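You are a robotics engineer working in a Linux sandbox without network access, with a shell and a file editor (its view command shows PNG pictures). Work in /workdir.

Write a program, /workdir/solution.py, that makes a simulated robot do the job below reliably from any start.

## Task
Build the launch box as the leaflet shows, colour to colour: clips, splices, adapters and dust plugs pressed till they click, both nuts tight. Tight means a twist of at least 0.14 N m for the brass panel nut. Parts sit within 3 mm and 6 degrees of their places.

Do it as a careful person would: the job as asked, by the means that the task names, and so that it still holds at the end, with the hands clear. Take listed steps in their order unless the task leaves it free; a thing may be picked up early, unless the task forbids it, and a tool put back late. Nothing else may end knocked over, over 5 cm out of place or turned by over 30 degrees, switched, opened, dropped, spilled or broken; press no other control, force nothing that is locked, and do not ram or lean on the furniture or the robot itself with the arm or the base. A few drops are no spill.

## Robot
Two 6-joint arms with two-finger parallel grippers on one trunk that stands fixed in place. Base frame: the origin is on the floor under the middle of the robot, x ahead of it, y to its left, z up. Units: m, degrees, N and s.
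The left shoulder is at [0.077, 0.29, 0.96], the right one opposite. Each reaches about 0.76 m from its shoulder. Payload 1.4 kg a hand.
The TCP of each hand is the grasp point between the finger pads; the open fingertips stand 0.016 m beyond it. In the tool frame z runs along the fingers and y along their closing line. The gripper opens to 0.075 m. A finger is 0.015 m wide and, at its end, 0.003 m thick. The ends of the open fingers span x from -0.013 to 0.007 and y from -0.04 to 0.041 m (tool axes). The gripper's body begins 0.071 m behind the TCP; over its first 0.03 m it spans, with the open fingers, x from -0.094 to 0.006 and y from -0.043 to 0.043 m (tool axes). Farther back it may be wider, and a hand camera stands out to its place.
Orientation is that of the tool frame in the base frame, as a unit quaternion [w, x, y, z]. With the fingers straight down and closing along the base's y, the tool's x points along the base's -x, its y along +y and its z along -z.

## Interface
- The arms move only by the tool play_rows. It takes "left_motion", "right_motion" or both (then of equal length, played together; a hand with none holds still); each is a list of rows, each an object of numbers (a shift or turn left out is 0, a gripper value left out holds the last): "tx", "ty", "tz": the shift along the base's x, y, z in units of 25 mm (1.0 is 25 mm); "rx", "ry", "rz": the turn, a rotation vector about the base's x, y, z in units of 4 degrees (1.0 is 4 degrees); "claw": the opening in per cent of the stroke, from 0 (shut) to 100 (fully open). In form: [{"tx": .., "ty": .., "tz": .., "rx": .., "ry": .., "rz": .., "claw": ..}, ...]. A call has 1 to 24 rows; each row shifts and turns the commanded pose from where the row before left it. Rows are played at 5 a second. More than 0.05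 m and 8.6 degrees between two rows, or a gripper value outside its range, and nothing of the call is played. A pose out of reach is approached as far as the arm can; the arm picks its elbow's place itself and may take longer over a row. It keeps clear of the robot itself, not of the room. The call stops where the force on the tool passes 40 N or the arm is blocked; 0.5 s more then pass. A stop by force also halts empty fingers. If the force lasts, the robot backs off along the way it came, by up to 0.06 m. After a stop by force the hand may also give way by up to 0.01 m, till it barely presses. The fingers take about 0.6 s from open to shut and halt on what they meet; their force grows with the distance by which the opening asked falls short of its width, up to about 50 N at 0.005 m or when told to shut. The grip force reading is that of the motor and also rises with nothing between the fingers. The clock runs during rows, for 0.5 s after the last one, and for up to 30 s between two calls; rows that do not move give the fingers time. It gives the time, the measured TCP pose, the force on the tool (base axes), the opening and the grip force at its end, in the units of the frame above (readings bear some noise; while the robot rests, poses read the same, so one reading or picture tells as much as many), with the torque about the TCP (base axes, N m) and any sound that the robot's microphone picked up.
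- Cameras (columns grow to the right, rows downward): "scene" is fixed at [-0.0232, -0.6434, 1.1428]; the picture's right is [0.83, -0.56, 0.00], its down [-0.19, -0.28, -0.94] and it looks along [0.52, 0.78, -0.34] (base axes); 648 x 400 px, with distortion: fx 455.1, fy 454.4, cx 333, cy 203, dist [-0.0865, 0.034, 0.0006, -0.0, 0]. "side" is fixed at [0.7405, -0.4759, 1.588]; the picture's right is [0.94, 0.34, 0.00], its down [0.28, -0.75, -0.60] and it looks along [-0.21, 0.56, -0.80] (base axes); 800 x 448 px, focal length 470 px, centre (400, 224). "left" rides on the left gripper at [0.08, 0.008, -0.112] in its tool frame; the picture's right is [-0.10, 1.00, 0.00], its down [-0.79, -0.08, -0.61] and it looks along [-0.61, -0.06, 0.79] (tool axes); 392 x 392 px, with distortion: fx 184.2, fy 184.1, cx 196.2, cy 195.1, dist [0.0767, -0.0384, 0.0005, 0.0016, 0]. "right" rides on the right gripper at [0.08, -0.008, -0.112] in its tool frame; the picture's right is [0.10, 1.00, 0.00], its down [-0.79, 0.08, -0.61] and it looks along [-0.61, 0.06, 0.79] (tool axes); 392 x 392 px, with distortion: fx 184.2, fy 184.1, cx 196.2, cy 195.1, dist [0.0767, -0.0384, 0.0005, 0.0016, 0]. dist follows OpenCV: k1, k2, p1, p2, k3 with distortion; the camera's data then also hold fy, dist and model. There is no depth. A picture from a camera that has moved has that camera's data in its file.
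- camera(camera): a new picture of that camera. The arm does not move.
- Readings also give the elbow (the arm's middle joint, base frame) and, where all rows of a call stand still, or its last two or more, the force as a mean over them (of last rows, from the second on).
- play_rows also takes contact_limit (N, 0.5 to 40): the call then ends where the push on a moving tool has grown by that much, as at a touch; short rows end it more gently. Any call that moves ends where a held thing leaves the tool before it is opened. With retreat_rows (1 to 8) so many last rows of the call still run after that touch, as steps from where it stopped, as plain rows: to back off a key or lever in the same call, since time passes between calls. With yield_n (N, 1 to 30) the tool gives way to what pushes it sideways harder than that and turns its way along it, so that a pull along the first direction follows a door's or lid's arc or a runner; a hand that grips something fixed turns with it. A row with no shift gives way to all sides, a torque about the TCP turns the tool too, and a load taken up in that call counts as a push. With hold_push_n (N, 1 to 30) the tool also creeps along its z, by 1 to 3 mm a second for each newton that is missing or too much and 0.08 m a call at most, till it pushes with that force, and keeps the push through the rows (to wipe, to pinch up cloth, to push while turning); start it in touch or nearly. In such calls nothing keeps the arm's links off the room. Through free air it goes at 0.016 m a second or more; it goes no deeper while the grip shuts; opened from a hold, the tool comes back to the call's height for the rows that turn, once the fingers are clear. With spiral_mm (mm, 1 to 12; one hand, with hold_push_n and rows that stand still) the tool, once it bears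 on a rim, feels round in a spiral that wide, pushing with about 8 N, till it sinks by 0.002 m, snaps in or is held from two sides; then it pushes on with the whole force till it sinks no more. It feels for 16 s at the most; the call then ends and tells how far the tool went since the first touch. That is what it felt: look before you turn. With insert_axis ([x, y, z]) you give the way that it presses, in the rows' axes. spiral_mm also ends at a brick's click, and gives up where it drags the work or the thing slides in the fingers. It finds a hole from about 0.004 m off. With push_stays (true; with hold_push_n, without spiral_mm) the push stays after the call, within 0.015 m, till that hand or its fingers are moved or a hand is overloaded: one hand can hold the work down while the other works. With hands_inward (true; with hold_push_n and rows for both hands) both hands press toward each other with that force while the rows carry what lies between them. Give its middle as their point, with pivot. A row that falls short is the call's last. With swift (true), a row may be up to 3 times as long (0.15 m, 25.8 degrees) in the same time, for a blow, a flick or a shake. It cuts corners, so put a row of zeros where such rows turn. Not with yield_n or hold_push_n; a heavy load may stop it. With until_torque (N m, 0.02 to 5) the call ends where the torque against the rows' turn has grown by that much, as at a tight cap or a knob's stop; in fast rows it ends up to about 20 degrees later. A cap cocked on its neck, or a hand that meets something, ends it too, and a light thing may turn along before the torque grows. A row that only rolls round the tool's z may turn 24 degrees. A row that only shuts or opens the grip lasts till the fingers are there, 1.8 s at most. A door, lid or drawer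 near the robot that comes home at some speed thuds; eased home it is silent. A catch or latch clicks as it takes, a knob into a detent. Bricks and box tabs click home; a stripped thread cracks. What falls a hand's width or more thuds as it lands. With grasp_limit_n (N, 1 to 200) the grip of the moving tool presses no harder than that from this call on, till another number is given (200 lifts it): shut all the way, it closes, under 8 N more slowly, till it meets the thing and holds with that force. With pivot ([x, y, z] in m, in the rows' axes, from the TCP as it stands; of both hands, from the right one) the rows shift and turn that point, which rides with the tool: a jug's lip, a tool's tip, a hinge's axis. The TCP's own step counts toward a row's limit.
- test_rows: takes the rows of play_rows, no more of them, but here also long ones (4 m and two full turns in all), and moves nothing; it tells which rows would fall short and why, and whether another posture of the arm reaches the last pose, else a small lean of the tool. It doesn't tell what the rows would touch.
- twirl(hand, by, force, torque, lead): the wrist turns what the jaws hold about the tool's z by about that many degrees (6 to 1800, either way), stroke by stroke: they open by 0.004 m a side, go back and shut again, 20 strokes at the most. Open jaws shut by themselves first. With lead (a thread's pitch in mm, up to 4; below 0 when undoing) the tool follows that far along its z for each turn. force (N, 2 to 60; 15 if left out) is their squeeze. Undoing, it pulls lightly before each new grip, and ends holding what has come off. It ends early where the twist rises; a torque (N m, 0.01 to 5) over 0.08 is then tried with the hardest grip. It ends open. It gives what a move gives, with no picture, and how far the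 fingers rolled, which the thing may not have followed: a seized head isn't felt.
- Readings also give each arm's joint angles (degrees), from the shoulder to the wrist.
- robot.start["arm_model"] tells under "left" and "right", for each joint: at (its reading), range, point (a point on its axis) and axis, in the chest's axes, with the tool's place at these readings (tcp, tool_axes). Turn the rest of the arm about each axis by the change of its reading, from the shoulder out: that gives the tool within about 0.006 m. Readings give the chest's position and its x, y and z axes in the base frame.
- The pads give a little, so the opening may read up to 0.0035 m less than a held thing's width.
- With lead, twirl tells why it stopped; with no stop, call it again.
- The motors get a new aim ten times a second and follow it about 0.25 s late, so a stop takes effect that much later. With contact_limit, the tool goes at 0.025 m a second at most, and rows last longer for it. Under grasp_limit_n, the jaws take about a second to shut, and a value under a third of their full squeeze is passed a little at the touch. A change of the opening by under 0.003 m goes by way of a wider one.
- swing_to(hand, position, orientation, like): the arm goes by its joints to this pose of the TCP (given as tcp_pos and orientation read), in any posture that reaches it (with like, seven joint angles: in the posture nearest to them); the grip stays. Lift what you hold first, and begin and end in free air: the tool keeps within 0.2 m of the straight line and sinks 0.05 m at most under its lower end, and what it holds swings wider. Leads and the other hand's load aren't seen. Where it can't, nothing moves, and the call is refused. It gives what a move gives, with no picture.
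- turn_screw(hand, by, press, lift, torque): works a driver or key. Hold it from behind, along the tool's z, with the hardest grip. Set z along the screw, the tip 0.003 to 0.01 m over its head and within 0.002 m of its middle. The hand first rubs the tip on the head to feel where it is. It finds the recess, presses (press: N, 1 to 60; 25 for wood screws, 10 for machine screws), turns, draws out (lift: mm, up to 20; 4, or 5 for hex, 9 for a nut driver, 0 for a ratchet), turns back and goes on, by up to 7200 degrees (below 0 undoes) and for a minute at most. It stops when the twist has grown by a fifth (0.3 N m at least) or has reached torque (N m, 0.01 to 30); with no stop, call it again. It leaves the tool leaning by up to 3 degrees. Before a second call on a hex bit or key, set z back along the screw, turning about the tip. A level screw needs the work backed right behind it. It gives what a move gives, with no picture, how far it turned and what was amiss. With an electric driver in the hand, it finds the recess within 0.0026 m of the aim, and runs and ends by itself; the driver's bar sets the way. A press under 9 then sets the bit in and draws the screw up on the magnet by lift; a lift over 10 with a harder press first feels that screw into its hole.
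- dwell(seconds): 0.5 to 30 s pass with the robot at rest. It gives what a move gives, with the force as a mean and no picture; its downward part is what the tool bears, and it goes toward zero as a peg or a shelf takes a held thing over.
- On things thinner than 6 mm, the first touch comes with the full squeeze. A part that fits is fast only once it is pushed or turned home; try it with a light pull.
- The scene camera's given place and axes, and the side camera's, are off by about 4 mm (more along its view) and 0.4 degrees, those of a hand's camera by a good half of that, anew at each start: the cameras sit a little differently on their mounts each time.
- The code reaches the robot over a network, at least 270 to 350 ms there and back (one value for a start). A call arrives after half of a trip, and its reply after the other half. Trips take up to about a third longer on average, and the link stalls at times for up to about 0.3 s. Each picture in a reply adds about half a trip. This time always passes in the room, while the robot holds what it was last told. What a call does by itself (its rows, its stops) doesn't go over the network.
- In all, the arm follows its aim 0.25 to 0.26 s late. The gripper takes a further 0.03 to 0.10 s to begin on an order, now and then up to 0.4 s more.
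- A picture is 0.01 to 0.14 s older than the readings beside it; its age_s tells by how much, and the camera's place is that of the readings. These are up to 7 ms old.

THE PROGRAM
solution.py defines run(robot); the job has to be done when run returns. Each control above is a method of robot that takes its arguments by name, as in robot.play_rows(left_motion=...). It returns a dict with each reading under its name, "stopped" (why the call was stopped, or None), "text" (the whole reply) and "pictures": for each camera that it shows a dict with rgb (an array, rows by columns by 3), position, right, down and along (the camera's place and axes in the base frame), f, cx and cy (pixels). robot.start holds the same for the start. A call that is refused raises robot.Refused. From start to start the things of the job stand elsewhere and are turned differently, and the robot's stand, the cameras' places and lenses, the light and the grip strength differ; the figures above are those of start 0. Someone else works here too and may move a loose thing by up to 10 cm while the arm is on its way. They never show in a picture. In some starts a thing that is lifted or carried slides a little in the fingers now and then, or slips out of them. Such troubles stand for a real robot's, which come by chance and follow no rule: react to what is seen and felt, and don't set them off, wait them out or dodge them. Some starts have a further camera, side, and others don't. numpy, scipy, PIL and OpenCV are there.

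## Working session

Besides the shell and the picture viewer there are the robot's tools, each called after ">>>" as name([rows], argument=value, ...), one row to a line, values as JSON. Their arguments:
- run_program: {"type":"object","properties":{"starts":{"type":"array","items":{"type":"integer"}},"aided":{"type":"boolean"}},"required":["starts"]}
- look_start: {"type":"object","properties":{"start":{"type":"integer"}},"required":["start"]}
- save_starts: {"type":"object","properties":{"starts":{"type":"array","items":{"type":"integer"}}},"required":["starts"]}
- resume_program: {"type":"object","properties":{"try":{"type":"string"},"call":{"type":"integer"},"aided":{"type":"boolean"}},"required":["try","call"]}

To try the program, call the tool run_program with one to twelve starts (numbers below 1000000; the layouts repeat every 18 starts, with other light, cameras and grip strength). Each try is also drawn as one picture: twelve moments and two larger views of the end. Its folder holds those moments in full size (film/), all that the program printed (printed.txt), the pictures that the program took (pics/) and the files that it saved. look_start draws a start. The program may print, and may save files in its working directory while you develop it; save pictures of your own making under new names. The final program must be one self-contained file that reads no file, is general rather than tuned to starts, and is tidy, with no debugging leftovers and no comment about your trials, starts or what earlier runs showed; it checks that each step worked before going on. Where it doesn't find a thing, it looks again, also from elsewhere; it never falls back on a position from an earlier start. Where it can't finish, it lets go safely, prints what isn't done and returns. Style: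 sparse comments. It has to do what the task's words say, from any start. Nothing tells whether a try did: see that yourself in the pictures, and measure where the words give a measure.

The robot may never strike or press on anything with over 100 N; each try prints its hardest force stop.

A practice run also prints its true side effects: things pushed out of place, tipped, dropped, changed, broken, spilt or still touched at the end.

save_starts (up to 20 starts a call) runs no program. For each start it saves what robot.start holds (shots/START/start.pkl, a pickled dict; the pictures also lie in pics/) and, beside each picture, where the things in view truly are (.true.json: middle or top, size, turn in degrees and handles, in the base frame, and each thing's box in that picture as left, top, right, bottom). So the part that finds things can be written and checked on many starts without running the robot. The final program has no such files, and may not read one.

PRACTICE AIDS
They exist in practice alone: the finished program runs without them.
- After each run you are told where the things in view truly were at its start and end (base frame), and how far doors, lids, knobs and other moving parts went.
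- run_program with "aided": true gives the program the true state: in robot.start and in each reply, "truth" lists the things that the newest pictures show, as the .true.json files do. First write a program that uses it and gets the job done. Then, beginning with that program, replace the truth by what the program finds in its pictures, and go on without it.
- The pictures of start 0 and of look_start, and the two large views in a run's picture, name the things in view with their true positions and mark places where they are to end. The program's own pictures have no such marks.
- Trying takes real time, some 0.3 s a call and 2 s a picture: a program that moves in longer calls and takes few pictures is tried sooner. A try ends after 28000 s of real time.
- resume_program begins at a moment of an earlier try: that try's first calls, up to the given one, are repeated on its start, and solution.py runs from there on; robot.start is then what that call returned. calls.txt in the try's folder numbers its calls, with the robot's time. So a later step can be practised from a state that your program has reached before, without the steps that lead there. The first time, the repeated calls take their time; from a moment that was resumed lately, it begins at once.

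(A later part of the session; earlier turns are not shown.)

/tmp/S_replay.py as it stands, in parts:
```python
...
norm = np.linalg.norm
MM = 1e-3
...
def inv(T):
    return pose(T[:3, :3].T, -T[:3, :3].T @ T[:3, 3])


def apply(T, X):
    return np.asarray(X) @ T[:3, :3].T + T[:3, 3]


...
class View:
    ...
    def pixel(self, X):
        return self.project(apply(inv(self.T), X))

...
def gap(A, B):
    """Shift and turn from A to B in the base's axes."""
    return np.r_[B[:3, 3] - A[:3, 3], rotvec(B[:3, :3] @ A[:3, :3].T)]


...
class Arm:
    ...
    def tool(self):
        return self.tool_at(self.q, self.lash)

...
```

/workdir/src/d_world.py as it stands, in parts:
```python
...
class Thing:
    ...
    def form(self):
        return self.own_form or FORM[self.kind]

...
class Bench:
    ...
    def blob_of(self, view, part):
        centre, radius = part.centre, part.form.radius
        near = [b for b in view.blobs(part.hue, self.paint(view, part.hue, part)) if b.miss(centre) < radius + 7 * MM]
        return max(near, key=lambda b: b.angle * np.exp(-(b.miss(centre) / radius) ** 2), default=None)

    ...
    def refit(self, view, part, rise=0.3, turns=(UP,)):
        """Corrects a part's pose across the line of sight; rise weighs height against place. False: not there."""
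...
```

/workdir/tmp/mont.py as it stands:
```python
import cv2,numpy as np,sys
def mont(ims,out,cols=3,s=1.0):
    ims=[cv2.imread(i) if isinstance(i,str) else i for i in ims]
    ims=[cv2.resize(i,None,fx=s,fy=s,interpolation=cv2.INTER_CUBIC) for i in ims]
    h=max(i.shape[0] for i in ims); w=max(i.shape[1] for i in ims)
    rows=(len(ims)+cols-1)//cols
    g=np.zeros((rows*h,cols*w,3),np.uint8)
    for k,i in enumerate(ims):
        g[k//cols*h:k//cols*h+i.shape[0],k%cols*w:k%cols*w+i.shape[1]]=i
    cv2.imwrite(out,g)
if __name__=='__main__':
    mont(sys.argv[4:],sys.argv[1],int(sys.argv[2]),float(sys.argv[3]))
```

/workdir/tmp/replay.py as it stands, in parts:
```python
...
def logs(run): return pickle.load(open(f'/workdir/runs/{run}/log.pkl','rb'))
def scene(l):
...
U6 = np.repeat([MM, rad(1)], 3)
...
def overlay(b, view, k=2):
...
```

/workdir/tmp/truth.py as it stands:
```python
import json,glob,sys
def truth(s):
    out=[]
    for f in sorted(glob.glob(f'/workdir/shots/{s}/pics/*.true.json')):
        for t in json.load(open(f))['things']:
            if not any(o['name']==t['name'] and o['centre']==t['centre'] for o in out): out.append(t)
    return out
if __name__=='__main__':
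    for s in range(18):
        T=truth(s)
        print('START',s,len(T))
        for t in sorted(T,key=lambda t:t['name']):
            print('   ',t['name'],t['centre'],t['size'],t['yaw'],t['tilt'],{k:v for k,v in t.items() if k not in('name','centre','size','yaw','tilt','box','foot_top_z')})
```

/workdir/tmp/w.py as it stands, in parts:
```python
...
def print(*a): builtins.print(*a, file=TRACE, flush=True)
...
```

>>> run_program(starts=[2,3,5,8,12,15], aided=true)

```text
start 2: the program ran to its end; ended at 825 s after 653 calls; force stops 0; side effects: launch clip is still touched; picture: runs/026_start2/film.png
truly, at the start (base frame, m): launch case middle [0.551, 0.071, 0.769], turned 2.0 degrees; yellow launch spool middle [0.404, 0.229, 0.753], turned 57.0 degrees; orange launch spool middle [0.39, 0.122, 0.753], turned 104.0 degrees; port panel middle [0.535, 0.314, 0.754], turned -94.0 degrees; hub clip middle [0.395, 0.039, 0.746], turned -119.0 degrees; hub clip middle [0.325, 0.111, 0.746], turned -178.0 degrees; mechanical splice middle [0.429, -0.042, 0.743], turned -83.0 degrees; mechanical splice middle [0.535, -0.051, 0.743], turned -159.0 degrees; brass panel nut middle [0.615, -0.097, 0.749], turned 140.0 degrees; brass panel nut middle [0.407, -0.187, 0.749], turned -49.0 degrees; blue panel adapter middle [0.392, -0.319, 0.753], turned 72.0 degrees; blue dust plug middle [0.637, -0.216, 0.75], turned -139.0 degrees; green panel adapter middle [0.505, -0.396, 0.753], turned 102.0 degrees; green dust plug middle [0.428, -0.139, 0.75], turned 100.0 degrees; beige panel adapter middle [0.365, -0.244, 0.753], turned 136.0 degrees; beige dust plug middle [0.395, -0.366, 0.75], turned 57.0 degrees
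truly, at the end (base frame, m): launch case middle [0.391, 0.48, 0.769], turned 91.0 degrees; yellow launch spool middle [0.367, 0.434, 0.757], turned 5.0 degrees; orange launch spool middle [0.366, 0.526, 0.757], turned 126.0 degrees; port panel middle [0.535, 0.314, 0.754], turned -94.0 degrees; hub clip middle [0.406, -0.023, 0.753], turned 17.0 degrees; hub clip middle [0.368, 0.434, 0.777], turned -123.0 degrees; mechanical splice middle [0.429, -0.042, 0.743], turned -83.0 degrees; mechanical splice middle [0.535, -0.051, 0.743], turned -159.0 degrees; brass panel nut middle [0.615, -0.097, 0.749], turned 140.0 degrees; brass panel nut middle [0.407, -0.187, 0.749], turned -49.0 degrees; blue panel adapter middle [0.392, -0.319, 0.753], turned 72.0 degrees; blue dust plug middle [0.637, -0.216, 0.75], turned -139.0 degrees; green panel adapter middle [0.505, -0.396, 0.753], turned 102.0 degrees; green dust plug middle [0.428, -0.139, 0.75], turned 100.0 degrees; beige panel adapter middle [0.365, -0.244, 0.753], turned 136.0 degrees; beige dust plug middle [0.395, -0.366, 0.75], turned 57.0 degrees
troubles 18 last clip on the orange spool

start 3: the program ran to its end; ended at 840 s after 599 calls; force stops 0; side effects: none; picture: runs/026_start3/film.png
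truly, at the start (base frame, m): launch case middle [0.561, 0.094, 0.769], turned -8.0 degrees; yellow launch spool middle [0.335, 0.336, 0.753], turned 124.0 degrees; orange launch spool middle [0.425, 0.232, 0.753], turned 128.0 degrees; port panel middle [0.578, 0.399, 0.754], turned -66.0 degrees; hub clip middle [0.585, -0.029, 0.746], turned 170.0 degrees; hub clip middle [0.343, 0.261, 0.746], turned 174.0 degrees; mechanical splice middle [0.56, -0.343, 0.743], turned 131.0 degrees; mechanical splice middle [0.626, -0.041, 0.743], turned 123.0 degrees; brass panel nut middle [0.393, 0.094, 0.749], turned -73.0 degrees; brass panel nut middle [0.404, -0.323, 0.749], turned 6.0 degrees; blue panel adapter middle [0.406, -0.225, 0.753], turned -90.0 degrees; blue dust plug middle [0.354, -0.186, 0.75], turned -177.0 degrees; green panel adapter middle [0.337, -0.125, 0.753], turned 77.0 degrees; green dust plug middle [0.437, -0.01, 0.75], turned 157.0 degrees; beige panel adapter middle [0.572, -0.12, 0.753], turned 78.0 degrees; beige dust plug middle [0.684, -0.201, 0.75], turned 123.0 degrees
truly, at the end (base frame, m): launch case middle [0.384, 0.52, 0.769], turned 100.0 degrees; yellow launch spool middle [0.368, 0.47, 0.757], turned 105.0 degrees; orange launch spool middle [0.352, 0.561, 0.757], turned 89.0 degrees; port panel middle [0.578, 0.399, 0.754], turned -66.0 degrees; hub clip middle [0.453, 0.287, 0.746], turned 155.0 degrees; hub clip middle [0.368, 0.471, 0.777], turned 65.0 degrees; mechanical splice middle [0.56, -0.343, 0.743], turned 131.0 degrees; mechanical splice middle [0.626, -0.041, 0.743], turned 123.0 degrees; brass panel nut middle [0.393, 0.094, 0.749], turned -73.0 degrees; brass panel nut middle [0.404, -0.323, 0.749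], turned 6.0 degrees; blue panel adapter middle [0.406, -0.225, 0.753], turned -90.0 degrees; blue dust plug middle [0.354, -0.186, 0.75], turned -177.0 degrees; green panel adapter middle [0.337, -0.125, 0.753], turned 77.0 degrees; green dust plug middle [0.437, -0.01, 0.75], turned 157.0 degrees; beige panel adapter middle [0.572, -0.12, 0.753], turned 78.0 degrees; beige dust plug middle [0.684, -0.201, 0.75], turned 123.0 degrees
troubles 6 last clip on the orange spool

start 5: the program ran to its end; ended at 984 s after 741 calls; force stops 0; side effects: none; picture: runs/026_start5/film.png
truly, at the start (base frame, m): launch case middle [0.546, 0.114, 0.769], turned -89.0 degrees; yellow launch spool middle [0.397, 0.496, 0.753], turned -15.0 degrees; orange launch spool middle [0.396, 0.193, 0.753], turned -174.0 degrees; port panel middle [0.577, 0.442, 0.754], turned -139.0 degrees; hub clip middle [0.368, -0.023, 0.746], turned 45.0 degrees; hub clip middle [0.406, 0.267, 0.746], turned -17.0 degrees; mechanical splice middle [0.492, -0.155, 0.743], turned -85.0 degrees; mechanical splice middle [0.654, 0.294, 0.743], turned -112.0 degrees; brass panel nut middle [0.396, -0.272, 0.749], turned 100.0 degrees; brass panel nut middle [0.657, -0.241, 0.749], turned -27.0 degrees; blue panel adapter middle [0.656, -0.041, 0.753], turned 132.0 degrees; blue dust plug middle [0.443, -0.198, 0.75], turned -178.0 degrees; green panel adapter middle [0.469, -0.044, 0.753], turned 18.0 degrees; green dust plug middle [0.392, -0.064, 0.75], turned 75.0 degrees; beige panel adapter middle [0.462, -0.086, 0.753], turned 160.0 degrees; beige dust plug middle [0.642, -0.14, 0.75], turned 150.0 degrees
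truly, at the end (base frame, m): launch case middle [0.433, 0.219, 0.769], turned 83.0 degrees; yellow launch spool middle [0.404, 0.176, 0.757], turned 61.0 degrees; orange launch spool middle [0.414, 0.267, 0.757], turned -94.0 degrees; port panel middle [0.577, 0.442, 0.754], turned -139.0 degrees; hub clip middle [0.401, 0.484, 0.746], turned 96.0 degrees; hub clip middle [0.404, 0.176, 0.777], turned 0.0 degrees; mechanical splice middle [0.492, -0.155, 0.743], turned -85.0 degrees; mechanical splice middle [0.654, 0.294, 0.743], turned -112.0 degrees; brass panel nut middle [0.396, -0.272, 0.749], turned 100.0 degrees; brass panel nut middle [0.657, -0.241, 0.749], turned -27.0 degrees; blue panel adapter middle [0.656, -0.041, 0.753], turned 132.0 degrees; blue dust plug middle [0.443, -0.198, 0.75], turned -178.0 degrees; green panel adapter middle [0.469, -0.044, 0.753], turned 18.0 degrees; green dust plug middle [0.392, -0.064, 0.75], turned 75.0 degrees; beige panel adapter middle [0.462, -0.086, 0.753], turned 160.0 degrees; beige dust plug middle [0.642, -0.14, 0.75], turned 150.0 degrees
troubles 6 last clip on the orange spool

start 8: the program ran to its end; ended at 828 s after 603 calls; force stops 0; side effects: launch clip is still touched; launch case is still touched; picture: runs/026_start8/film.png
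truly, at the start (base frame, m): launch case middle [0.539, 0.146, 0.769], turned 172.0 degrees; yellow launch spool middle [0.422, 0.287, 0.753], turned -55.0 degrees; orange launch spool middle [0.342, 0.411, 0.753], turned 0.0 degrees; port panel middle [0.51, 0.422, 0.754], turned -178.0 degrees; hub clip middle [0.336, -0.033, 0.746], turned -28.0 degrees; hub clip middle [0.456, -0.004, 0.746], turned 0.0 degrees; mechanical splice middle [0.344, 0.132, 0.743], turned 33.0 degrees; mechanical splice middle [0.448, -0.265, 0.743], turned -165.0 degrees; brass panel nut middle [0.358, -0.103, 0.749], turned 173.0 degrees; brass panel nut middle [0.596, -0.162, 0.749], turned -102.0 degrees; blue panel adapter middle [0.38, 0.214, 0.753], turned -138.0 degrees; blue dust plug middle [0.381, -0.034, 0.75], turned 67.0 degrees; green panel adapter middle [0.566, 0.009, 0.753], turned -170.0 degrees; green dust plug middle [0.298, -0.094, 0.75], turned -167.0 degrees; beige panel adapter middle [0.634, -0.094, 0.753], turned 116.0 degrees; beige dust plug middle [0.493, 0.005, 0.75], turned 69.0 degrees
truly, at the end (base frame, m): launch case middle [0.48, 0.23, 0.769], turned -105.0 degrees; yellow launch spool middle [0.515, 0.268, 0.757], turned 43.0 degrees; orange launch spool middle [0.491, 0.179, 0.757], turned -54.0 degrees; port panel middle [0.51, 0.422, 0.754], turned -178.0 degrees; hub clip middle [0.515, 0.268, 0.777], turned -72.0 degrees; hub clip middle [0.55, 0.153, 0.774], turned -78.0 degrees; mechanical splice middle [0.344, 0.132, 0.743], turned 33.0 degrees; mechanical splice middle [0.448, -0.265, 0.743], turned -165.0 degrees; brass panel nut middle [0.358, -0.103, 0.749], turned 173.0 degrees; brass panel nut middle [0.596, -0.162, 0.749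], turned -102.0 degrees; blue panel adapter middle [0.38, 0.214, 0.753], turned -138.0 degrees; blue dust plug middle [0.381, -0.034, 0.75], turned 67.0 degrees; green panel adapter middle [0.566, 0.009, 0.753], turned -170.0 degrees; green dust plug middle [0.298, -0.094, 0.75], turned -167.0 degrees; beige panel adapter middle [0.634, -0.094, 0.753], turned 116.0 degrees; beige dust plug middle [0.493, 0.005, 0.75], turned 69.0 degrees
troubles 18 last clip on the orange spool

start 12: the program ran to its end; ended at 509 s after 351 calls; force stops 2, the hardest at 40 N; side effects: launch clip is still touched; launch case is still touched; picture: runs/026_start12/film.png
truly, at the start (base frame, m): launch case middle [0.543, -0.053, 0.769], turned -88.0 degrees; yellow launch spool middle [0.466, 0.258, 0.753], turned 67.0 degrees; orange launch spool middle [0.424, 0.153, 0.753], turned 1.0 degrees; port panel middle [0.631, 0.211, 0.754], turned -93.0 degrees; hub clip middle [0.434, -0.196, 0.746], turned 129.0 degrees; hub clip middle [0.656, -0.102, 0.746], turned -20.0 degrees; mechanical splice middle [0.413, -0.03, 0.743], turned -43.0 degrees; mechanical splice middle [0.638, -0.221, 0.743], turned -17.0 degrees; brass panel nut middle [0.526, -0.423, 0.749], turned -49.0 degrees; brass panel nut middle [0.39, -0.401, 0.749], turned -115.0 degrees; blue panel adapter middle [0.392, -0.314, 0.753], turned 48.0 degrees; blue dust plug middle [0.558, -0.21, 0.757], turned -172.0 degrees; green panel adapter middle [0.626, -0.295, 0.753], turned 11.0 degrees; green dust plug middle [0.448, -0.388, 0.75], turned -169.0 degrees; beige panel adapter middle [0.456, -0.271, 0.753], turned 38.0 degrees; beige dust plug middle [0.441, -0.329,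 0.75], turned -41.0 degrees
truly, at the end (base frame, m): launch case middle [0.449, 0.414, 0.769], turned -70.0 degrees; yellow launch spool middle [0.456, 0.465, 0.757], turned 171.0 degrees; orange launch spool middle [0.487, 0.379, 0.757], turned -122.0 degrees; port panel middle [0.631, 0.211, 0.754], turned -93.0 degrees; hub clip middle [0.518, 0.503, 0.747], turned 117.0 degrees; hub clip middle [0.656, -0.102, 0.746], turned -20.0 degrees; mechanical splice middle [0.413, -0.03, 0.743], turned -43.0 degrees; mechanical splice middle [0.638, -0.221, 0.743], turned -17.0 degrees; brass panel nut middle [0.526, -0.423, 0.749], turned -49.0 degrees; brass panel nut middle [0.39, -0.401, 0.749], turned -115.0 degrees; blue panel adapter middle [0.392, -0.314, 0.753], turned 48.0 degrees; blue dust plug middle [0.558, -0.21, 0.757], turned -172.0 degrees; green panel adapter middle [0.626, -0.295, 0.753], turned 11.0 degrees; green dust plug middle [0.448, -0.388, 0.75], turned -169.0 degrees; beige panel adapter middle [0.456, -0.271, 0.753], turned 38.0 degrees; beige dust plug middle [0.441, -0.329, 0.75], turned -41.0 degrees
troubles 16 last clip on the yellow spool

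start 15: the program ran to its end; ended at 1107 s after 841 calls; force stops 0; side effects: none; picture: runs/026_start15/film.png
truly, at the start (base frame, m): launch case middle [0.505, 0.21, 0.769], turned -90.0 degrees; yellow launch spool middle [0.364, 0.502, 0.753], turned 94.0 degrees; orange launch spool middle [0.427, 0.421, 0.753], turned -104.0 degrees; port panel middle [0.583, 0.519, 0.754], turned 86.0 degrees; hub clip middle [0.612, 0.353, 0.746], turned 66.0 degrees; hub clip middle [0.628, 0.209, 0.746], turned 122.0 degrees; mechanical splice middle [0.319, 0.253, 0.743], turned -99.0 degrees; mechanical splice middle [0.402, 0.301, 0.743], turned 118.0 degrees; brass panel nut middle [0.663, -0.111, 0.749], turned 24.0 degrees; brass panel nut middle [0.611, 0.102, 0.749], turned -66.0 degrees; blue panel adapter middle [0.394, -0.157, 0.753], turned -127.0 degrees; blue dust plug middle [0.618, 0.295, 0.75], turned 28.0 degrees; green panel adapter middle [0.37, 0.232, 0.753], turned -18.0 degrees; green dust plug middle [0.372, -0.055, 0.75], turned 126.0 degrees; beige panel adapter middle [0.5, -0.031, 0.759], turned 1.0 degrees; beige dust plug middle [0.567, 0.368, 0.75], turned -141.0 degrees
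truly, at the end (base frame, m): launch case middle [0.466, 0.275, 0.769], turned -78.0 degrees; yellow launch spool middle [0.48, 0.325, 0.757], turned 75.0 degrees; orange launch spool middle [0.499, 0.234, 0.757], turned -160.0 degrees; port panel middle [0.583, 0.519, 0.754], turned 86.0 degrees; hub clip middle [0.48, 0.325, 0.777], turned 147.0 degrees; hub clip middle [0.339, 0.029, 0.746], turned 161.0 degrees; mechanical splice middle [0.319, 0.253, 0.743], turned -99.0 degrees; mechanical splice middle [0.368, 0.6, 0.744], turned -86.0 degrees; brass panel nut middle [0.663, -0.111, 0.749], turned 24.0 degrees; brass panel nut middle [0.611, 0.102, 0.749], turned -66.0 degrees; blue panel adapter middle [0.394, -0.157, 0.753], turned -127.0 degrees; blue dust plug middle [0.618, 0.295, 0.75], turned 28.0 degrees; green panel adapter middle [0.37, 0.232, 0.753], turned -18.0 degrees; green dust plug middle [0.372, -0.055, 0.75], turned 126.0 degrees; beige panel adapter middle [0.5, -0.031, 0.759], turned 1.0 degrees; beige dust plug middle [0.567, 0.368, 0.75], turned -141.0 degrees
troubles 6 last clip on the orange spool
```

```bash
cd /workdir; cut -c1-220 runs/026_start3/trace.txt | sed -n 1,140p
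```

```text
    0 #0 survey 
  case case/None(555,96,0.0 y-8 t0) panel panel/None(572,402,0.0 y-65 t0) 
   clip/1(336,263,1.7 y0 t0) spool/3(328,337,8.1 y0 t0) clip/1(578,-27,0.5 y0 t0) splice/7(621,-39,-1.8 y0 t0) spool/2(419,233,1.5 y0 t0) nut/3(387,95,2.5 y0 t0) plug/4(431,-9,0.2 y0 t0) adapter/5(478,-60,-0.4 y0 t0) plu
  203 #138 bring_case 
  203 #138  locate case/None(555,96,0.0 y-8 t0)
  228 #151  shift case/None(555,97,0.0 y-8 t0)
  228 #151   clear place/None(376,520,0.0 y100 t0) case/None(555,97,0.0 y-8 t0)
  228 #151   take left case/None(555,97,0.0 y-8 t0) G(c0.6 p20 o19)
             -> width 2.7 grip [-0.81  0.1   1.84 -0.13  0.31 -0.25]
  249 #168   set_down left 
  270 #182  locate case/None(377,522,0.0 y100 t0)
  307 #212 do yellow spool
  307 #212  inspect spool/3(328,338,7.0 y0 t0)
            -> True spool/3(330,337,0.0 y-1 t0)
  315 #218  take left spool/3(330,337,0.0 y-1 t0) G(c5.1 p0 o72)
            -> width 54.9 grip [-0.69  0.18 -0.12 -0.24  0.64  0.31]
  328 #228  fit yellow spool
         touch 1 aim [0. 0.] at [-1.31 -0.76] rot [-0.09  0.33  0.29] sunk 7.8 F [-1.4  0.8  1. ] J6 38 yaw 68
  347 #244 do orange spool
  347 #244  inspect spool/2(419,231,3.4 y0 t0)
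            -> True spool/2(419,235,0.0 y-4 t0)
  353 #248  take left spool/2(419,235,0.0 y-4 t0) G(c4.5 p0 o72)
            -> width 54.4 grip [ 2.11  0.42  1.69 -0.3  -1.47  0.36]
  369 #260  fit orange spool
         touch 1 aim [0. 0.] at [1.19 1.98] rot [ 0.22  0.19 -4.39] sunk -3.4 F [-4.2 -3.9  5.6] J6 72 yaw 44
         touch 2 aim [0. 0.] at [-0.06  2.59] rot [ 0.27  0.18 -3.97] sunk -3.2 F [-4.4 -4.2  5.9] J6 72 yaw 45
         touch 3 aim [0. 0.] at [-1.14  2.7 ] rot [ 0.51  0.11 -4.03] sunk -3.2 F [-2.6 -2.3  5.8] J6 72 yaw 45
         touch 4 aim [0. 0.] at [-0.06  2.57] rot [ 0.32  0.53 -4.58] sunk -3.3 F [-4.4 -2.1  5.7] J6 72 yaw 44
         touch 5 aim [0. 0.] at [1.51 2.26] rot [ 0.23  0.96 -4.73] sunk -3.3 F [-3.8 -2.8  7.5] J6 72 yaw 44
         touch 6 aim [0. 0.] at [0.02 2.12] rot [ 0.17  0.55 -3.79] sunk -3.1 F [-4.4 -3.5  5.9] J6 72 yaw 45
         touch 7 aim [0. 0.] at [0.53 2.03] rot [ 0.1   0.59 -4.07] sunk -2.9 F [-1.1 -0.9  6.2] J6 72 yaw 45
         touch 8 aim [0. 0.] at [-0.76 -0.71] rot [-0.8   0.73 -3.8 ] sunk 9.1 F [-2.  -1.4  0.8] J6 72 yaw 45
  438 #325 do clip on the yellow spool
  438 #325  inspect clip/1(337,261,0.0 y-2 t0)
            -> True clip/1(337,262,0.0 y-3 t0)
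  452 #337  take left clip/1(337,262,0.0 y-3 t0) G(c3.5 p0 o40)
            -> width 23.0 grip [-0.4   0.19  1.28  0.11  0.65 -0.02]
  470 #352  fit clip on the yellow spool
Trying again: the clip has moved in the fingers.
  479 #358 set_down left 
  494 #367 do clip on the yellow spool
  494 #367  inspect clip/1(428,170,0.0 y-8 t0)
            -> True clip/1(430,170,0.0 y5 t0)
  499 #371  take left clip/1(430,170,0.0 y5 t0) G(c3.3 p0 o40)
            -> width 22.9 grip [ 0.56  0.6   0.05 -0.39 -0.48  0.05]
  514 #382  fit clip on the yellow spool
         touch 1 aim [0. 0.] at [ 0.3 -0.3] rot [-1.38 -1.03  0.74] sunk 7.1 F [-1.3 -0.5  1.6] J6 86 yaw 17
  ! 398 play_rows None ['heard: snap']
  541 #402 do clip on the orange spool
  541 #402  inspect clip/1(578,-27,0.2 y0 t0)
            -> True clip/1(580,-26,0.0 y-0 t0)
  554 #408  shift clip/1(580,-26,0.0 y-0 t0)
  554 #408   take right clip/1(580,-26,0.0 y-0 t0) G(c1.3 p36 o40)
             -> width 22.9 grip [ 0.83  0.09  1.85  0.18 -0.26 -0.19]
  566 #417   set_down right 
  578 #425  inspect clip/1(414,176,0.0 y23 t0)
            -> True clip/1(417,179,0.0 y7 t0)
  602 #439  take left clip/1(417,179,0.0 y7 t0) G(c2.7 p0 o40)
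            -> width 22.7 grip [-0.9  -0.26 -0.53 -0.15 -0.21  0.2 ]
  614 #449  fit clip on the orange spool
Trying again: the clip has moved in the fingers.
  625 #454 set_down left 
  642 #464 do clip on the orange spool
  642 #464  inspect clip/1(459,281,0.0 y-6 t0)
            -> True clip/1(462,282,0.0 y-7 t0)
  666 #486  take left clip/1(462,282,0.0 y-7 t0) G(c2.7 p0 o40)
            -> width 22.7 grip [-0.06  0.89  1.09  0.25 -0.55  0.25]
  680 #496  fit clip on the orange spool
Trying again: the clip has moved in the fingers.
  688 #500 set_down left 
  704 #508 do clip on the orange spool
  704 #508  inspect clip/1(427,175,0.0 y-30 t0)
            -> True clip/1(426,175,0.0 y-8 t0)
  708 #512  take left clip/1(426,175,0.0 y-8 t0) G(c2.7 p0 o40)
            -> width 22.7 grip [ 0.46  0.65  0.33 -0.02 -0.62 -0.03]
  721 #522  fit clip on the orange spool
Trying again: the clip has moved in the fingers.
  732 #527 set_down left 
  748 #537 do clip on the orange spool
  748 #537  inspect clip/1(449,351,0.0 y15 t0)
            -> True clip/1(448,350,0.0 y0 t0)
  756 #543  take left clip/1(448,350,0.0 y0 t0) G(c2.7 p0 o40)
            -> width 22.7 grip [ 0.54  1.61 -0.2   0.29 -0.71  0.24]
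  772 #556  fit clip on the orange spool
Trying again: the clip has moved in the fingers.
  781 #562 set_down left 
  796 #570 do clip on the orange spool
  796 #570  inspect clip/1(439,216,0.0 y-18 t0)
            -> True clip/1(439,217,0.0 y14 t0)
  801 #574  take left clip/1(439,217,0.0 y14 t0) G(c2.7 p0 o40)
            -> width 22.7 grip [-0.01  0.21  1.05 -0.26 -0.89 -0.34]
  814 #585  fit clip on the orange spool
Trying again: the clip has moved in the fingers.
  824 #590 set_down left 
  840 #599 do clip on the orange spool
ENOUGH
END t 840 calls 599 cpu 32 pics 128
```

```bash
cd /workdir && cat tmp/replay.py tmp/t30.py tmp/show.py; for s in 2 5 8 12 15; do echo == $s; grep -c . runs/026_start$s/trace.txt; grep "Trying\|Giving\|weak\|  ! " runs/026_start$s/trace.txt | cut -c1-150 | uniq -c; done
```

```text
import sys, pickle, importlib.util, numpy as np, cv2
sys.path.insert(0,'/workdir/tmp')
from truth import truth
import glob
src='\n\n\n'.join(open(f).read() for f in sorted(glob.glob('/workdir/src/[a-h]_*.py')))
open('/tmp/S_replay.py','w').write(src)
spec = importlib.util.spec_from_file_location('S', '/tmp/S_replay.py'); S = importlib.util.module_from_spec(spec); sys.modules['S'] = S; spec.loader.exec_module(S)
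from S import *
np.set_printoptions(precision=2, suppress=True, linewidth=200)
class R: pass
def load(run):
    L=pickle.load(open(f'/workdir/runs/{run}/log.pkl','rb')); st=pickle.load(open(f'/workdir/runs/{run}/state.pkl','rb'))
    r=R(); r.start=st['start']; job=Job(r); return job,L,st
def mkview(job,l):
    v=View(l['pic']); v.arm=getattr(job,l['h']); v.q,v.lash,v.width=l['q'],l['lash'],l['width']; v.arm.locate(v); return v
def all_truth(L,s=None):
    out=[]
    for l in L:
        for t in l.get('truth') or []:
            if not any(o['name']==t['name'] and norm(np.array(o['centre'])-t['centre'])<.01 for o in out): out.append(t)
    return out
def thue(t):
    w=t['name'].split(); return CLASS.get(w[0]) or {'hub':RED,'mechanical':PURPLE}.get(w[0])
class Stub(Arm):
    def __init__(s, tool): s._t = tool; s.load = None
    tool = property(lambda s: s._t)
def logs(run): return pickle.load(open(f'/workdir/runs/{run}/log.pkl','rb'))
def scene(l):
    v = View(l['pic']); v.T, v.tool, v.width = l['T'], l['tool'], l['width']
    v.fingers = v.covered([apply(v.tool, X) for X in hand_pieces(v.width + 1.5 * MM)]); v.hand = v.hidden = grown(v.fingers, 3)
    b = Bench(); arm = Stub(v.tool); v.arm = arm
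    for kind, hue, T, on in l['things']:
        t = getattr(b, kind) if kind in ('case', 'panel') else Thing(kind, hue); t.known = True
        if kind not in ('case', 'panel'): b.parts.append(t)
        t.on = arm if on == 'held' else getattr(b, on) if on else None
        t.local = T if t.on is None else inv(v.tool if on == 'held' else t.on.T) @ T
        if on == 'held': arm.load = t
    return b, v, arm
U6 = np.repeat([MM, rad(1)], 3)
def resurvey(run, verbose=False):
    s = int(run.split('start')[1]); r = R(); r.start = pickle.load(open(f'/workdir/shots/{s}/start.pkl', 'rb')); job = Job(r); b = job.bench; views = []
    L = logs(run); n = next((i for i, l in enumerate(L) if 'things' in l and len(l['things']) > 5), len(L))
    for i, l in enumerate(L[:min(n, 36)]):
        v = mkview(job, l); ok = b.calibrate(v); views.append(v)
        if verbose: print(i, l['h'], l['tag'], ok, [(k, round(sc, 2)) for k, M, sc in l.get('spot', [])])
    for v in views: v.arm.locate(v)
    for f in b.frames: f.put(job.rig.place(f.kind))
    b.chart(views)
    for i, v in enumerate(views):
        old = list(b.parts); b.notice(v)
        for p in b.parts:
            if p not in old: p.born = i
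    return job, views, L
def overlay(b, view, k=2):
    img = cv2.resize(np.uint8(view.rgb), None, fx=k, fy=k, interpolation=cv2.INTER_CUBIC)
    def dots(uv, c):
        for u, v in (uv + .5) * k - .5: cv2.circle(img, (int(u * 16), int(v * 16)), 10, c, -1, cv2.LINE_AA, 4)
    for f in b.frames:
        try: dots(view.pixel(apply(f.T, visible_edges(view, b.model(f), inv(view.T) @ f.T)[0])), (0, 255, 0))
        except Exception: pass
    for p in b.parts:
        if (p.centre - view.T[:3, 3]) @ view.T[:3, 2] > .03: dots(view.pixel(p.hull), (255, 255, 255) if p.on else (255, 0, 255))
    return img[..., ::-1].copy()
from replay import *
_fp = S.fit_part
def fp(*a, **k):
    o = _fp(*a, **k); print('   cost %.3f' % o[1], end=' '); return o
S.fit_part = fp
for s in (2, 3, 8, 12):
    L = logs(f'025_start{s}')
    for i, l in enumerate(L):
        if l['tag'].endswith('slid'):
            b, v, arm = scene(l); p = arm.load; before = p.local; bl = b.blob_of(v, p)
            print(s, i, l['tag'], 'whole', bl.whole, 'miss %.1f' % (bl.miss(p.centre) / MM), end=' ')
            ok = b.refit(v, p, rise=3, turns=[v.tool[:3, 1]]); print(ok, gap(before, p.local) / U6, 'mid', (apply(p.local, p.form.middle) - apply(before, p.form.middle)) / MM)
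import pickle,sys,cv2,numpy as np
sys.path.insert(0,'/workdir/tmp')
from mont import mont
run,tag,cols,s=sys.argv[1],sys.argv[2],int(sys.argv[3]),float(sys.argv[4])
L=pickle.load(open(f'/workdir/runs/{run}/log.pkl','rb'))
C=[(i,l) for i,l in enumerate(L) if l['kind']=='cam' and any(t in l['tag'] for t in tag.split(','))]
if len(sys.argv)>5: C=[C[int(k)] for k in sys.argv[5].split(',')]
crop=[int(v) for v in sys.argv[6].split(',')] if len(sys.argv)>6 else [0,0,392,300]
ims=[]
for i,l in C:
    im=cv2.resize(np.ascontiguousarray(l['pic']['rgb'][crop[1]:crop[3],crop[0]:crop[2],::-1]),None,fx=s,fy=s,interpolation=cv2.INTER_CUBIC)
    cv2.putText(im,f"{i} {l['tag']}",(3,14),0,.5,(255,255,255),1); ims.append(im)
mont(ims,'/workdir/tmp/a.png',cols)
== 2
96
      2 Trying again: the clip has moved in the fingers.
      1   ! 507 play_rows None ['heard: snap']
      1 Trying again: the clip has moved in the fingers.
      1 Trying again: the seat of the clip is out of reach.
      5 Trying again: no way to move the clip.
      1 Giving up: no way to move the clip.
      7 Trying again: no way to move the clip.
      1 Giving up: no way to move the clip.
== 5
96
      1 Trying again: the clip has moved in the fingers.
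      1   ! 450 play_rows None ['heard: snap']
      5 Trying again: the clip has moved in the fingers.
== 8
123
      1             weak case 0.65 pic 61
      1             weak case 0.64 pic 62
      1             weak case 0.64 pic 63
      2 Trying again: the clip has moved in the fingers.
      1             weak case 0.68 pic 91
      1             weak case 0.68 pic 93
      1   ! 437 play_rows None ['heard: snap']
      1 Trying again: the clip has moved in the fingers.
      1             weak case 0.55 pic 106
      1 Trying again: the case is not where it was.
      1 Trying again: the clip has moved in the fingers.
      1             weak case 0.53 pic 120
      1 Trying again: the case is not where it was.
      3 Trying again: no way to move the clip.
      1 Giving up: no way to move the clip.
      7 Trying again: no way to move the clip.
      1 Giving up: no way to move the clip.
== 12
89
      1             weak case 0.61 pic 57
      1             weak case 0.60 pic 58
      1             weak case 0.59 pic 59
      1 Trying again: the clip has moved in the fingers.
      6 Trying again: no way to move the clip.
      1 Giving up: no way to move the clip.
      1 Trying again: no way to move the clip.
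      1   ! 337 play_rows stopped in row 2 (left hand): the force on the tool passed its limit at 40 N (the readings are from after the stop); the commanded p
      1   ! 338 swing_to None ['stops so far: 1, the hardest at 40 N']
      1 Trying again: the left arm stopped: stopped in row 2 (left hand): the force on the tool passed its limit at 40 N (the readings are from after the stop
      1   ! 339 play_rows None ['stops so far: 1, the hardest at 40 N']
      1   ! 340 play_rows None ['stops so far: 1, the hardest at 40 N']
      1 Trying again: no way to move the clip.
      1   ! 341 play_rows None ['stops so far: 1, the hardest at 40 N']
      1   ! 342 play_rows stopped in row 2 (left hand): the force on the tool passed its limit at 40 N (the readings are from after the stop); the commanded p
      1   ! 343 swing_to None ['stops so far: 2, the hardest at 40 N']
      1 Trying again: the left arm stopped: stopped in row 2 (left hand): the force on the tool passed its limit at 40 N (the readings are from after the stop
      1   ! 344 play_rows None ['stops so far: 2, the hardest at 40 N']
      1   ! 345 play_rows None ['stops so far: 2, the hardest at 40 N']
      1 Trying again: no way to move the clip.
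      1   ! 346 play_rows None ['stops so far: 2, the hardest at 40 N']
      1   ! 347 play_rows None ['stops so far: 2, the hardest at 40 N']
      1 Trying again: no way to move the clip.
      1   ! 348 play_rows None ['stops so far: 2, the hardest at 40 N']
      1   ! 349 play_rows None ['stops so far: 2, the hardest at 40 N']
      1 Trying again: no way to move the clip.
      1   ! 350 play_rows None ['stops so far: 2, the hardest at 40 N']
      1   ! 351 play_rows None ['stops so far: 2, the hardest at 40 N']
      1 Giving up: no way to move the clip.
== 15
115
      2 Trying again: the clip has moved in the fingers.
      1   ! 614 play_rows None ['heard: snap']
      4 Trying again: the clip has moved in the fingers.
```

```bash
cd /workdir/tmp && cat > t36.py <<'E'
from replay import *
from mont import mont
_fp = S.fit_part
COST=[0]
def fp(*a, **k):
    o = _fp(*a, **k); COST[0]=o[1]; return o
S.fit_part = fp
ims=[]
for s in (3,5,15,12):
    L = logs(f'026_start{s}')
    for i, l in enumerate(L):
        if l['tag'].endswith(('slid',' take')) and 'clip' in l['tag']:
            b, v, arm = scene(l)
            if l['tag'].endswith('take'):
                p=min(b.loose,key=lambda p:norm(p.centre-v.tool[:3,3])); nxt=[T for k,h,T,on in L[i+1]['things'] if on=='held']
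                if not nxt: continue
                p.on=arm; p.local=inv(L[i+1]['tool'])@nxt[0]
            else: p = arm.load
            before = p.local; bl = b.blob_of(v, p)
            ok = b.refit(v, p, rise=3, turns=[v.tool[:3, 1]]); print(s,i,l['tag'][-12:],'whole',bl and bl.whole,'cost %.3f'%COST[0], ok, (gap(before, p.local) / U6)[3:], 'mid', (apply(p.local, p.form.middle) - apply(before, p.form.middle)) / MM)
            if s==3:
                uv=v.pixel(p.centre).astype(int); im=overlay(b,v,5)[(uv[1]-30)*5:(uv[1]+30)*5,(uv[0]-30)*5:(uv[0]+30)*5].copy(); cv2.putText(im,f"{i} {l['tag'][-5:]}",(3,14),0,.5,(255,255,255),1); ims.append(im)
mont(ims[:12],'/workdir/tmp/a.png',4)
E
python3 t36.py
```

```text
3 76 w spool take whole False cost 0.009 True [ -0.   -11.92  -0.  ] mid [ 0.1 -0.1  0.5]
3 77 w spool slid whole False cost 0.012 True [ 0.  12.1  0. ] mid [-0.   -0.19 -0.08]
3 78 w spool slid whole False cost 0.010 True [ -0.   -17.55   0.  ] mid [0.12 0.16 0.37]
3 83 w spool take whole False cost 0.014 True [0.   8.05 0.  ] mid [-0.02  0.04 -0.08]
3 84 w spool slid whole False cost 0.013 True [ 0.    7.41 -0.  ] mid [ 0.08 -0.07  0.46]
3 91 e spool take whole False cost 0.046 True [-0.    2.84 -0.  ] mid [ 0.1  -0.12  0.14]
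3 92 e spool slid whole False cost 0.031 True [ 0.    4.84 -0.  ] mid [-0.05  0.08 -0.06]
3 97 e spool take whole False cost 0.009 True [ -0.   -13.33  -0.  ] mid [ 0.1  -0.02  0.58]
3 98 e spool slid whole False cost 0.048 True [ 0.   12.38  0.  ] mid [0.25 0.31 1.58]
3 99 e spool slid whole False cost 0.012 True [ -0.  -17.5  -0. ] mid [-0.45 -0.47 -0.83]
3 104 e spool take whole False cost 0.016 True [ 0.   10.44  0.  ] mid [-0.04  0.09 -0.21]
3 105 e spool slid whole False cost 0.043 True [ 0.   11.81  0.  ] mid [0.36 0.22 2.22]
3 106 e spool slid whole False cost 0.010 True [ 0.    5.86 -0.  ] mid [-0.4  -0.13 -2.13]
3 111 e spool take whole False cost 0.014 True [-0.    9.09  0.  ] mid [-0.02  0.08 -0.07]
3 112 e spool slid whole False cost 0.044 True [-0.   12.83  0.  ] mid [0.29 0.18 1.77]
3 113 e spool slid whole False cost 0.010 True [-0.    0.72  0.  ] mid [-0.37  0.04 -1.66]
3 118 e spool take whole False cost 0.015 True [-0.    9.65  0.  ] mid [-0.02  0.05 -0.13]
3 119 e spool slid whole False cost 0.047 True [ 0.   11.48  0.  ] mid [0.36 0.25 2.26]
3 120 e spool slid whole False cost 0.010 True [0.   4.71 0.  ] mid [-0.39 -0.14 -2.04]
3 125 e spool take whole False cost 0.013 True [-0.    8.05 -0.  ] mid [-0.04  0.08 -0.2 ]
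3 126 e spool slid whole False cost 0.061 True [-0.   10.98 -0.  ] mid [0.29 0.45 1.9 ]
3 127 e spool slid whole False cost 0.008 True [0.   2.13 0.  ] mid [-0.36 -0.36 -1.87]
5 84 w spool take whole False cost 0.016 True [ -0.   -14.57   0.  ] mid [ 0.08 -0.37  0.2 ]
5 85 w spool slid whole False cost 0.024 True [-0.   10.34  0.  ] mid [ 0.09 -0.64  0.14]
5 86 w spool slid whole False cost 0.013 True [ -0.   -17.87  -0.  ] mid [-0.05  0.26 -0.06]
5 91 w spool take whole False cost 0.020 True [ 0.    8.86 -0.  ] mid [-0.04  0.02 -0.24]
5 92 w spool slid whole False cost 0.019 True [0.   6.83 0.  ] mid [ 0.02 -0.36 -0.08]
5 99 e spool take whole False cost 0.029 True [ 0.  14.3 -0. ] mid [-0.04  0.04 -0.24]
5 100 e spool slid whole False cost 0.059 True [ 0.    6.32 -0.  ] mid [ 0.36 -0.21  1.92]
5 101 e spool slid whole False cost 0.019 True [ 0.   -5.71 -0.  ] mid [-0.23  0.37 -1.61]
5 106 e spool take whole False cost 0.018 True [-0.   10.39  0.  ] mid [-0.1   0.31 -0.38]
5 107 e spool slid whole False cost 0.064 True [-0.    1.22  0.  ] mid [0.24 0.4  1.69]
5 108 e spool slid whole False cost 0.010 True [-0.    5.03  0.  ] mid [-0.23 -0.46 -1.54]
5 113 e spool take whole False cost 0.021 True [-0.    0.45 -0.  ] mid [-0.02 -0.25 -0.23]
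5 114 e spool slid whole False cost 0.068 True [ 0.    4.18 -0.  ] mid [ 0.36 -0.39  1.96]
5 115 e spool slid whole False cost 0.011 True [ 0.  10.6  0. ] mid [-0.27 -0.33 -2.41]
5 120 e spool take whole False cost 0.017 True [-0.    0.46  0.  ] mid [0.   0.   0.01]
5 121 e spool slid whole False cost 0.027 True [-0.    0.85 -0.  ] mid [0.25 0.34 1.71]
5 122 e spool slid whole False cost 0.014 True [-0.    5.75  0.  ] mid [-0.25 -0.27 -1.61]
5 127 e spool take whole False cost 0.019 True [-0.   11.21 -0.  ] mid [-0.1   0.44 -0.3 ]
5 128 e spool slid whole False cost 0.028 True [-0.    3.73 -0.  ] mid [0.24 0.57 1.81]
5 129 e spool slid whole False cost 0.014 True [-0.  10.8 -0. ] mid [-0.15  0.12 -1.22]
15 96 w spool take whole False cost 0.029 True [ 0.   13.59 -0.  ] mid [-0.04  0.05 -0.25]
15 97 w spool slid whole False cost 0.011 True [ 0.    4.36 -0.  ] mid [ 0.02 -0.1   0.07]
15 98 w spool slid whole False cost 0.017 True [-0.   -8.43  0.  ] mid [0.05 0.1  0.63]
15 103 w spool take whole False cost 0.015 True [ 0.   10.14 -0.  ] mid [-0.02  0.01 -0.1 ]
15 104 w spool slid whole False cost 0.014 True [ 0.    4.11 -0.  ] mid [0.02 0.07 0.13]
15 105 w spool slid whole False cost 0.018 True [ 0.   15.31 -0.  ] mid [-0.01 -0.02 -0.12]
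15 110 w spool take whole False cost 0.012 True [0.   7.25 0.  ] mid [-0.03  0.05 -0.14]
15 111 w spool slid whole False cost 0.012 True [ 0.   5.9 -0. ] mid [0.   0.12 0.07]
15 118 e spool take whole False cost 0.134 True [-0.   13.75 -0.  ] mid [-1.3  -0.89 -2.13]
15 119 e spool slid whole False cost 0.063 True [0.   7.77 0.  ] mid [ 0.92 -0.71  1.45]
15 124 e spool take whole False cost 0.015 True [-0.   11.48 -0.  ] mid [-0.03  0.04 -0.18]
15 125 e spool slid whole False cost 0.018 True [ 0.    6.32 -0.  ] mid [ 0.18 -0.05  1.07]
15 126 e spool slid whole False cost 0.015 True [ 0.   -0.83 -0.  ] mid [-0.06  0.01 -0.53]
15 131 e spool take whole False cost 0.016 True [0.   1.78 0.  ] mid [0.03 0.39 0.27]
15 132 e spool slid whole False cost 0.018 True [ 0.    6.68 -0.  ] mid [0.27 0.07 1.5 ]
15 133 e spool slid whole False cost 0.008 True [-0.  -0.8  0. ] mid [-0.24  0.18 -0.91]
15 138 e spool take whole False cost 0.017 True [ 0.   10.22 -0.  ] mid [-0.04  0.05 -0.21]
15 139 e spool slid whole False cost 0.021 True [0.   6.15 0.  ] mid [ 0.19 -0.22  1.07]
15 140 e spool slid whole False cost 0.015 True [-0.   -0.99  0.  ] mid [-0.08  0.18 -0.58]
15 145 e spool take whole False cost 0.020 True [ 0.   15.32 -0.  ] mid [-0.07  0.12 -0.39]
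15 146 e spool slid whole False cost 0.021 True [0.   6.87 0.  ] mid [ 0.25 -0.19  1.36]
15 147 e spool slid whole False cost 0.015 True [-0.  -8.5 -0. ] mid [-0.03  0.14 -0.27]
12 64 w spool take whole False cost 0.029 True [0.   5.29 0.  ] mid [-0.01  0.05 -0.03]
12 65 w spool slid whole False cost 0.022 True [0.  7.1 0. ] mid [ 0.18 -0.11  0.62]
12 70 w spool take whole False cost 0.012 True [  0.   -11.89   0.  ] mid [ 0.1  -0.04  0.56]
12 71 w spool slid whole False cost 0.013 True [-0.   4.7 -0. ] mid [-0.02  0.18  0.03]
```

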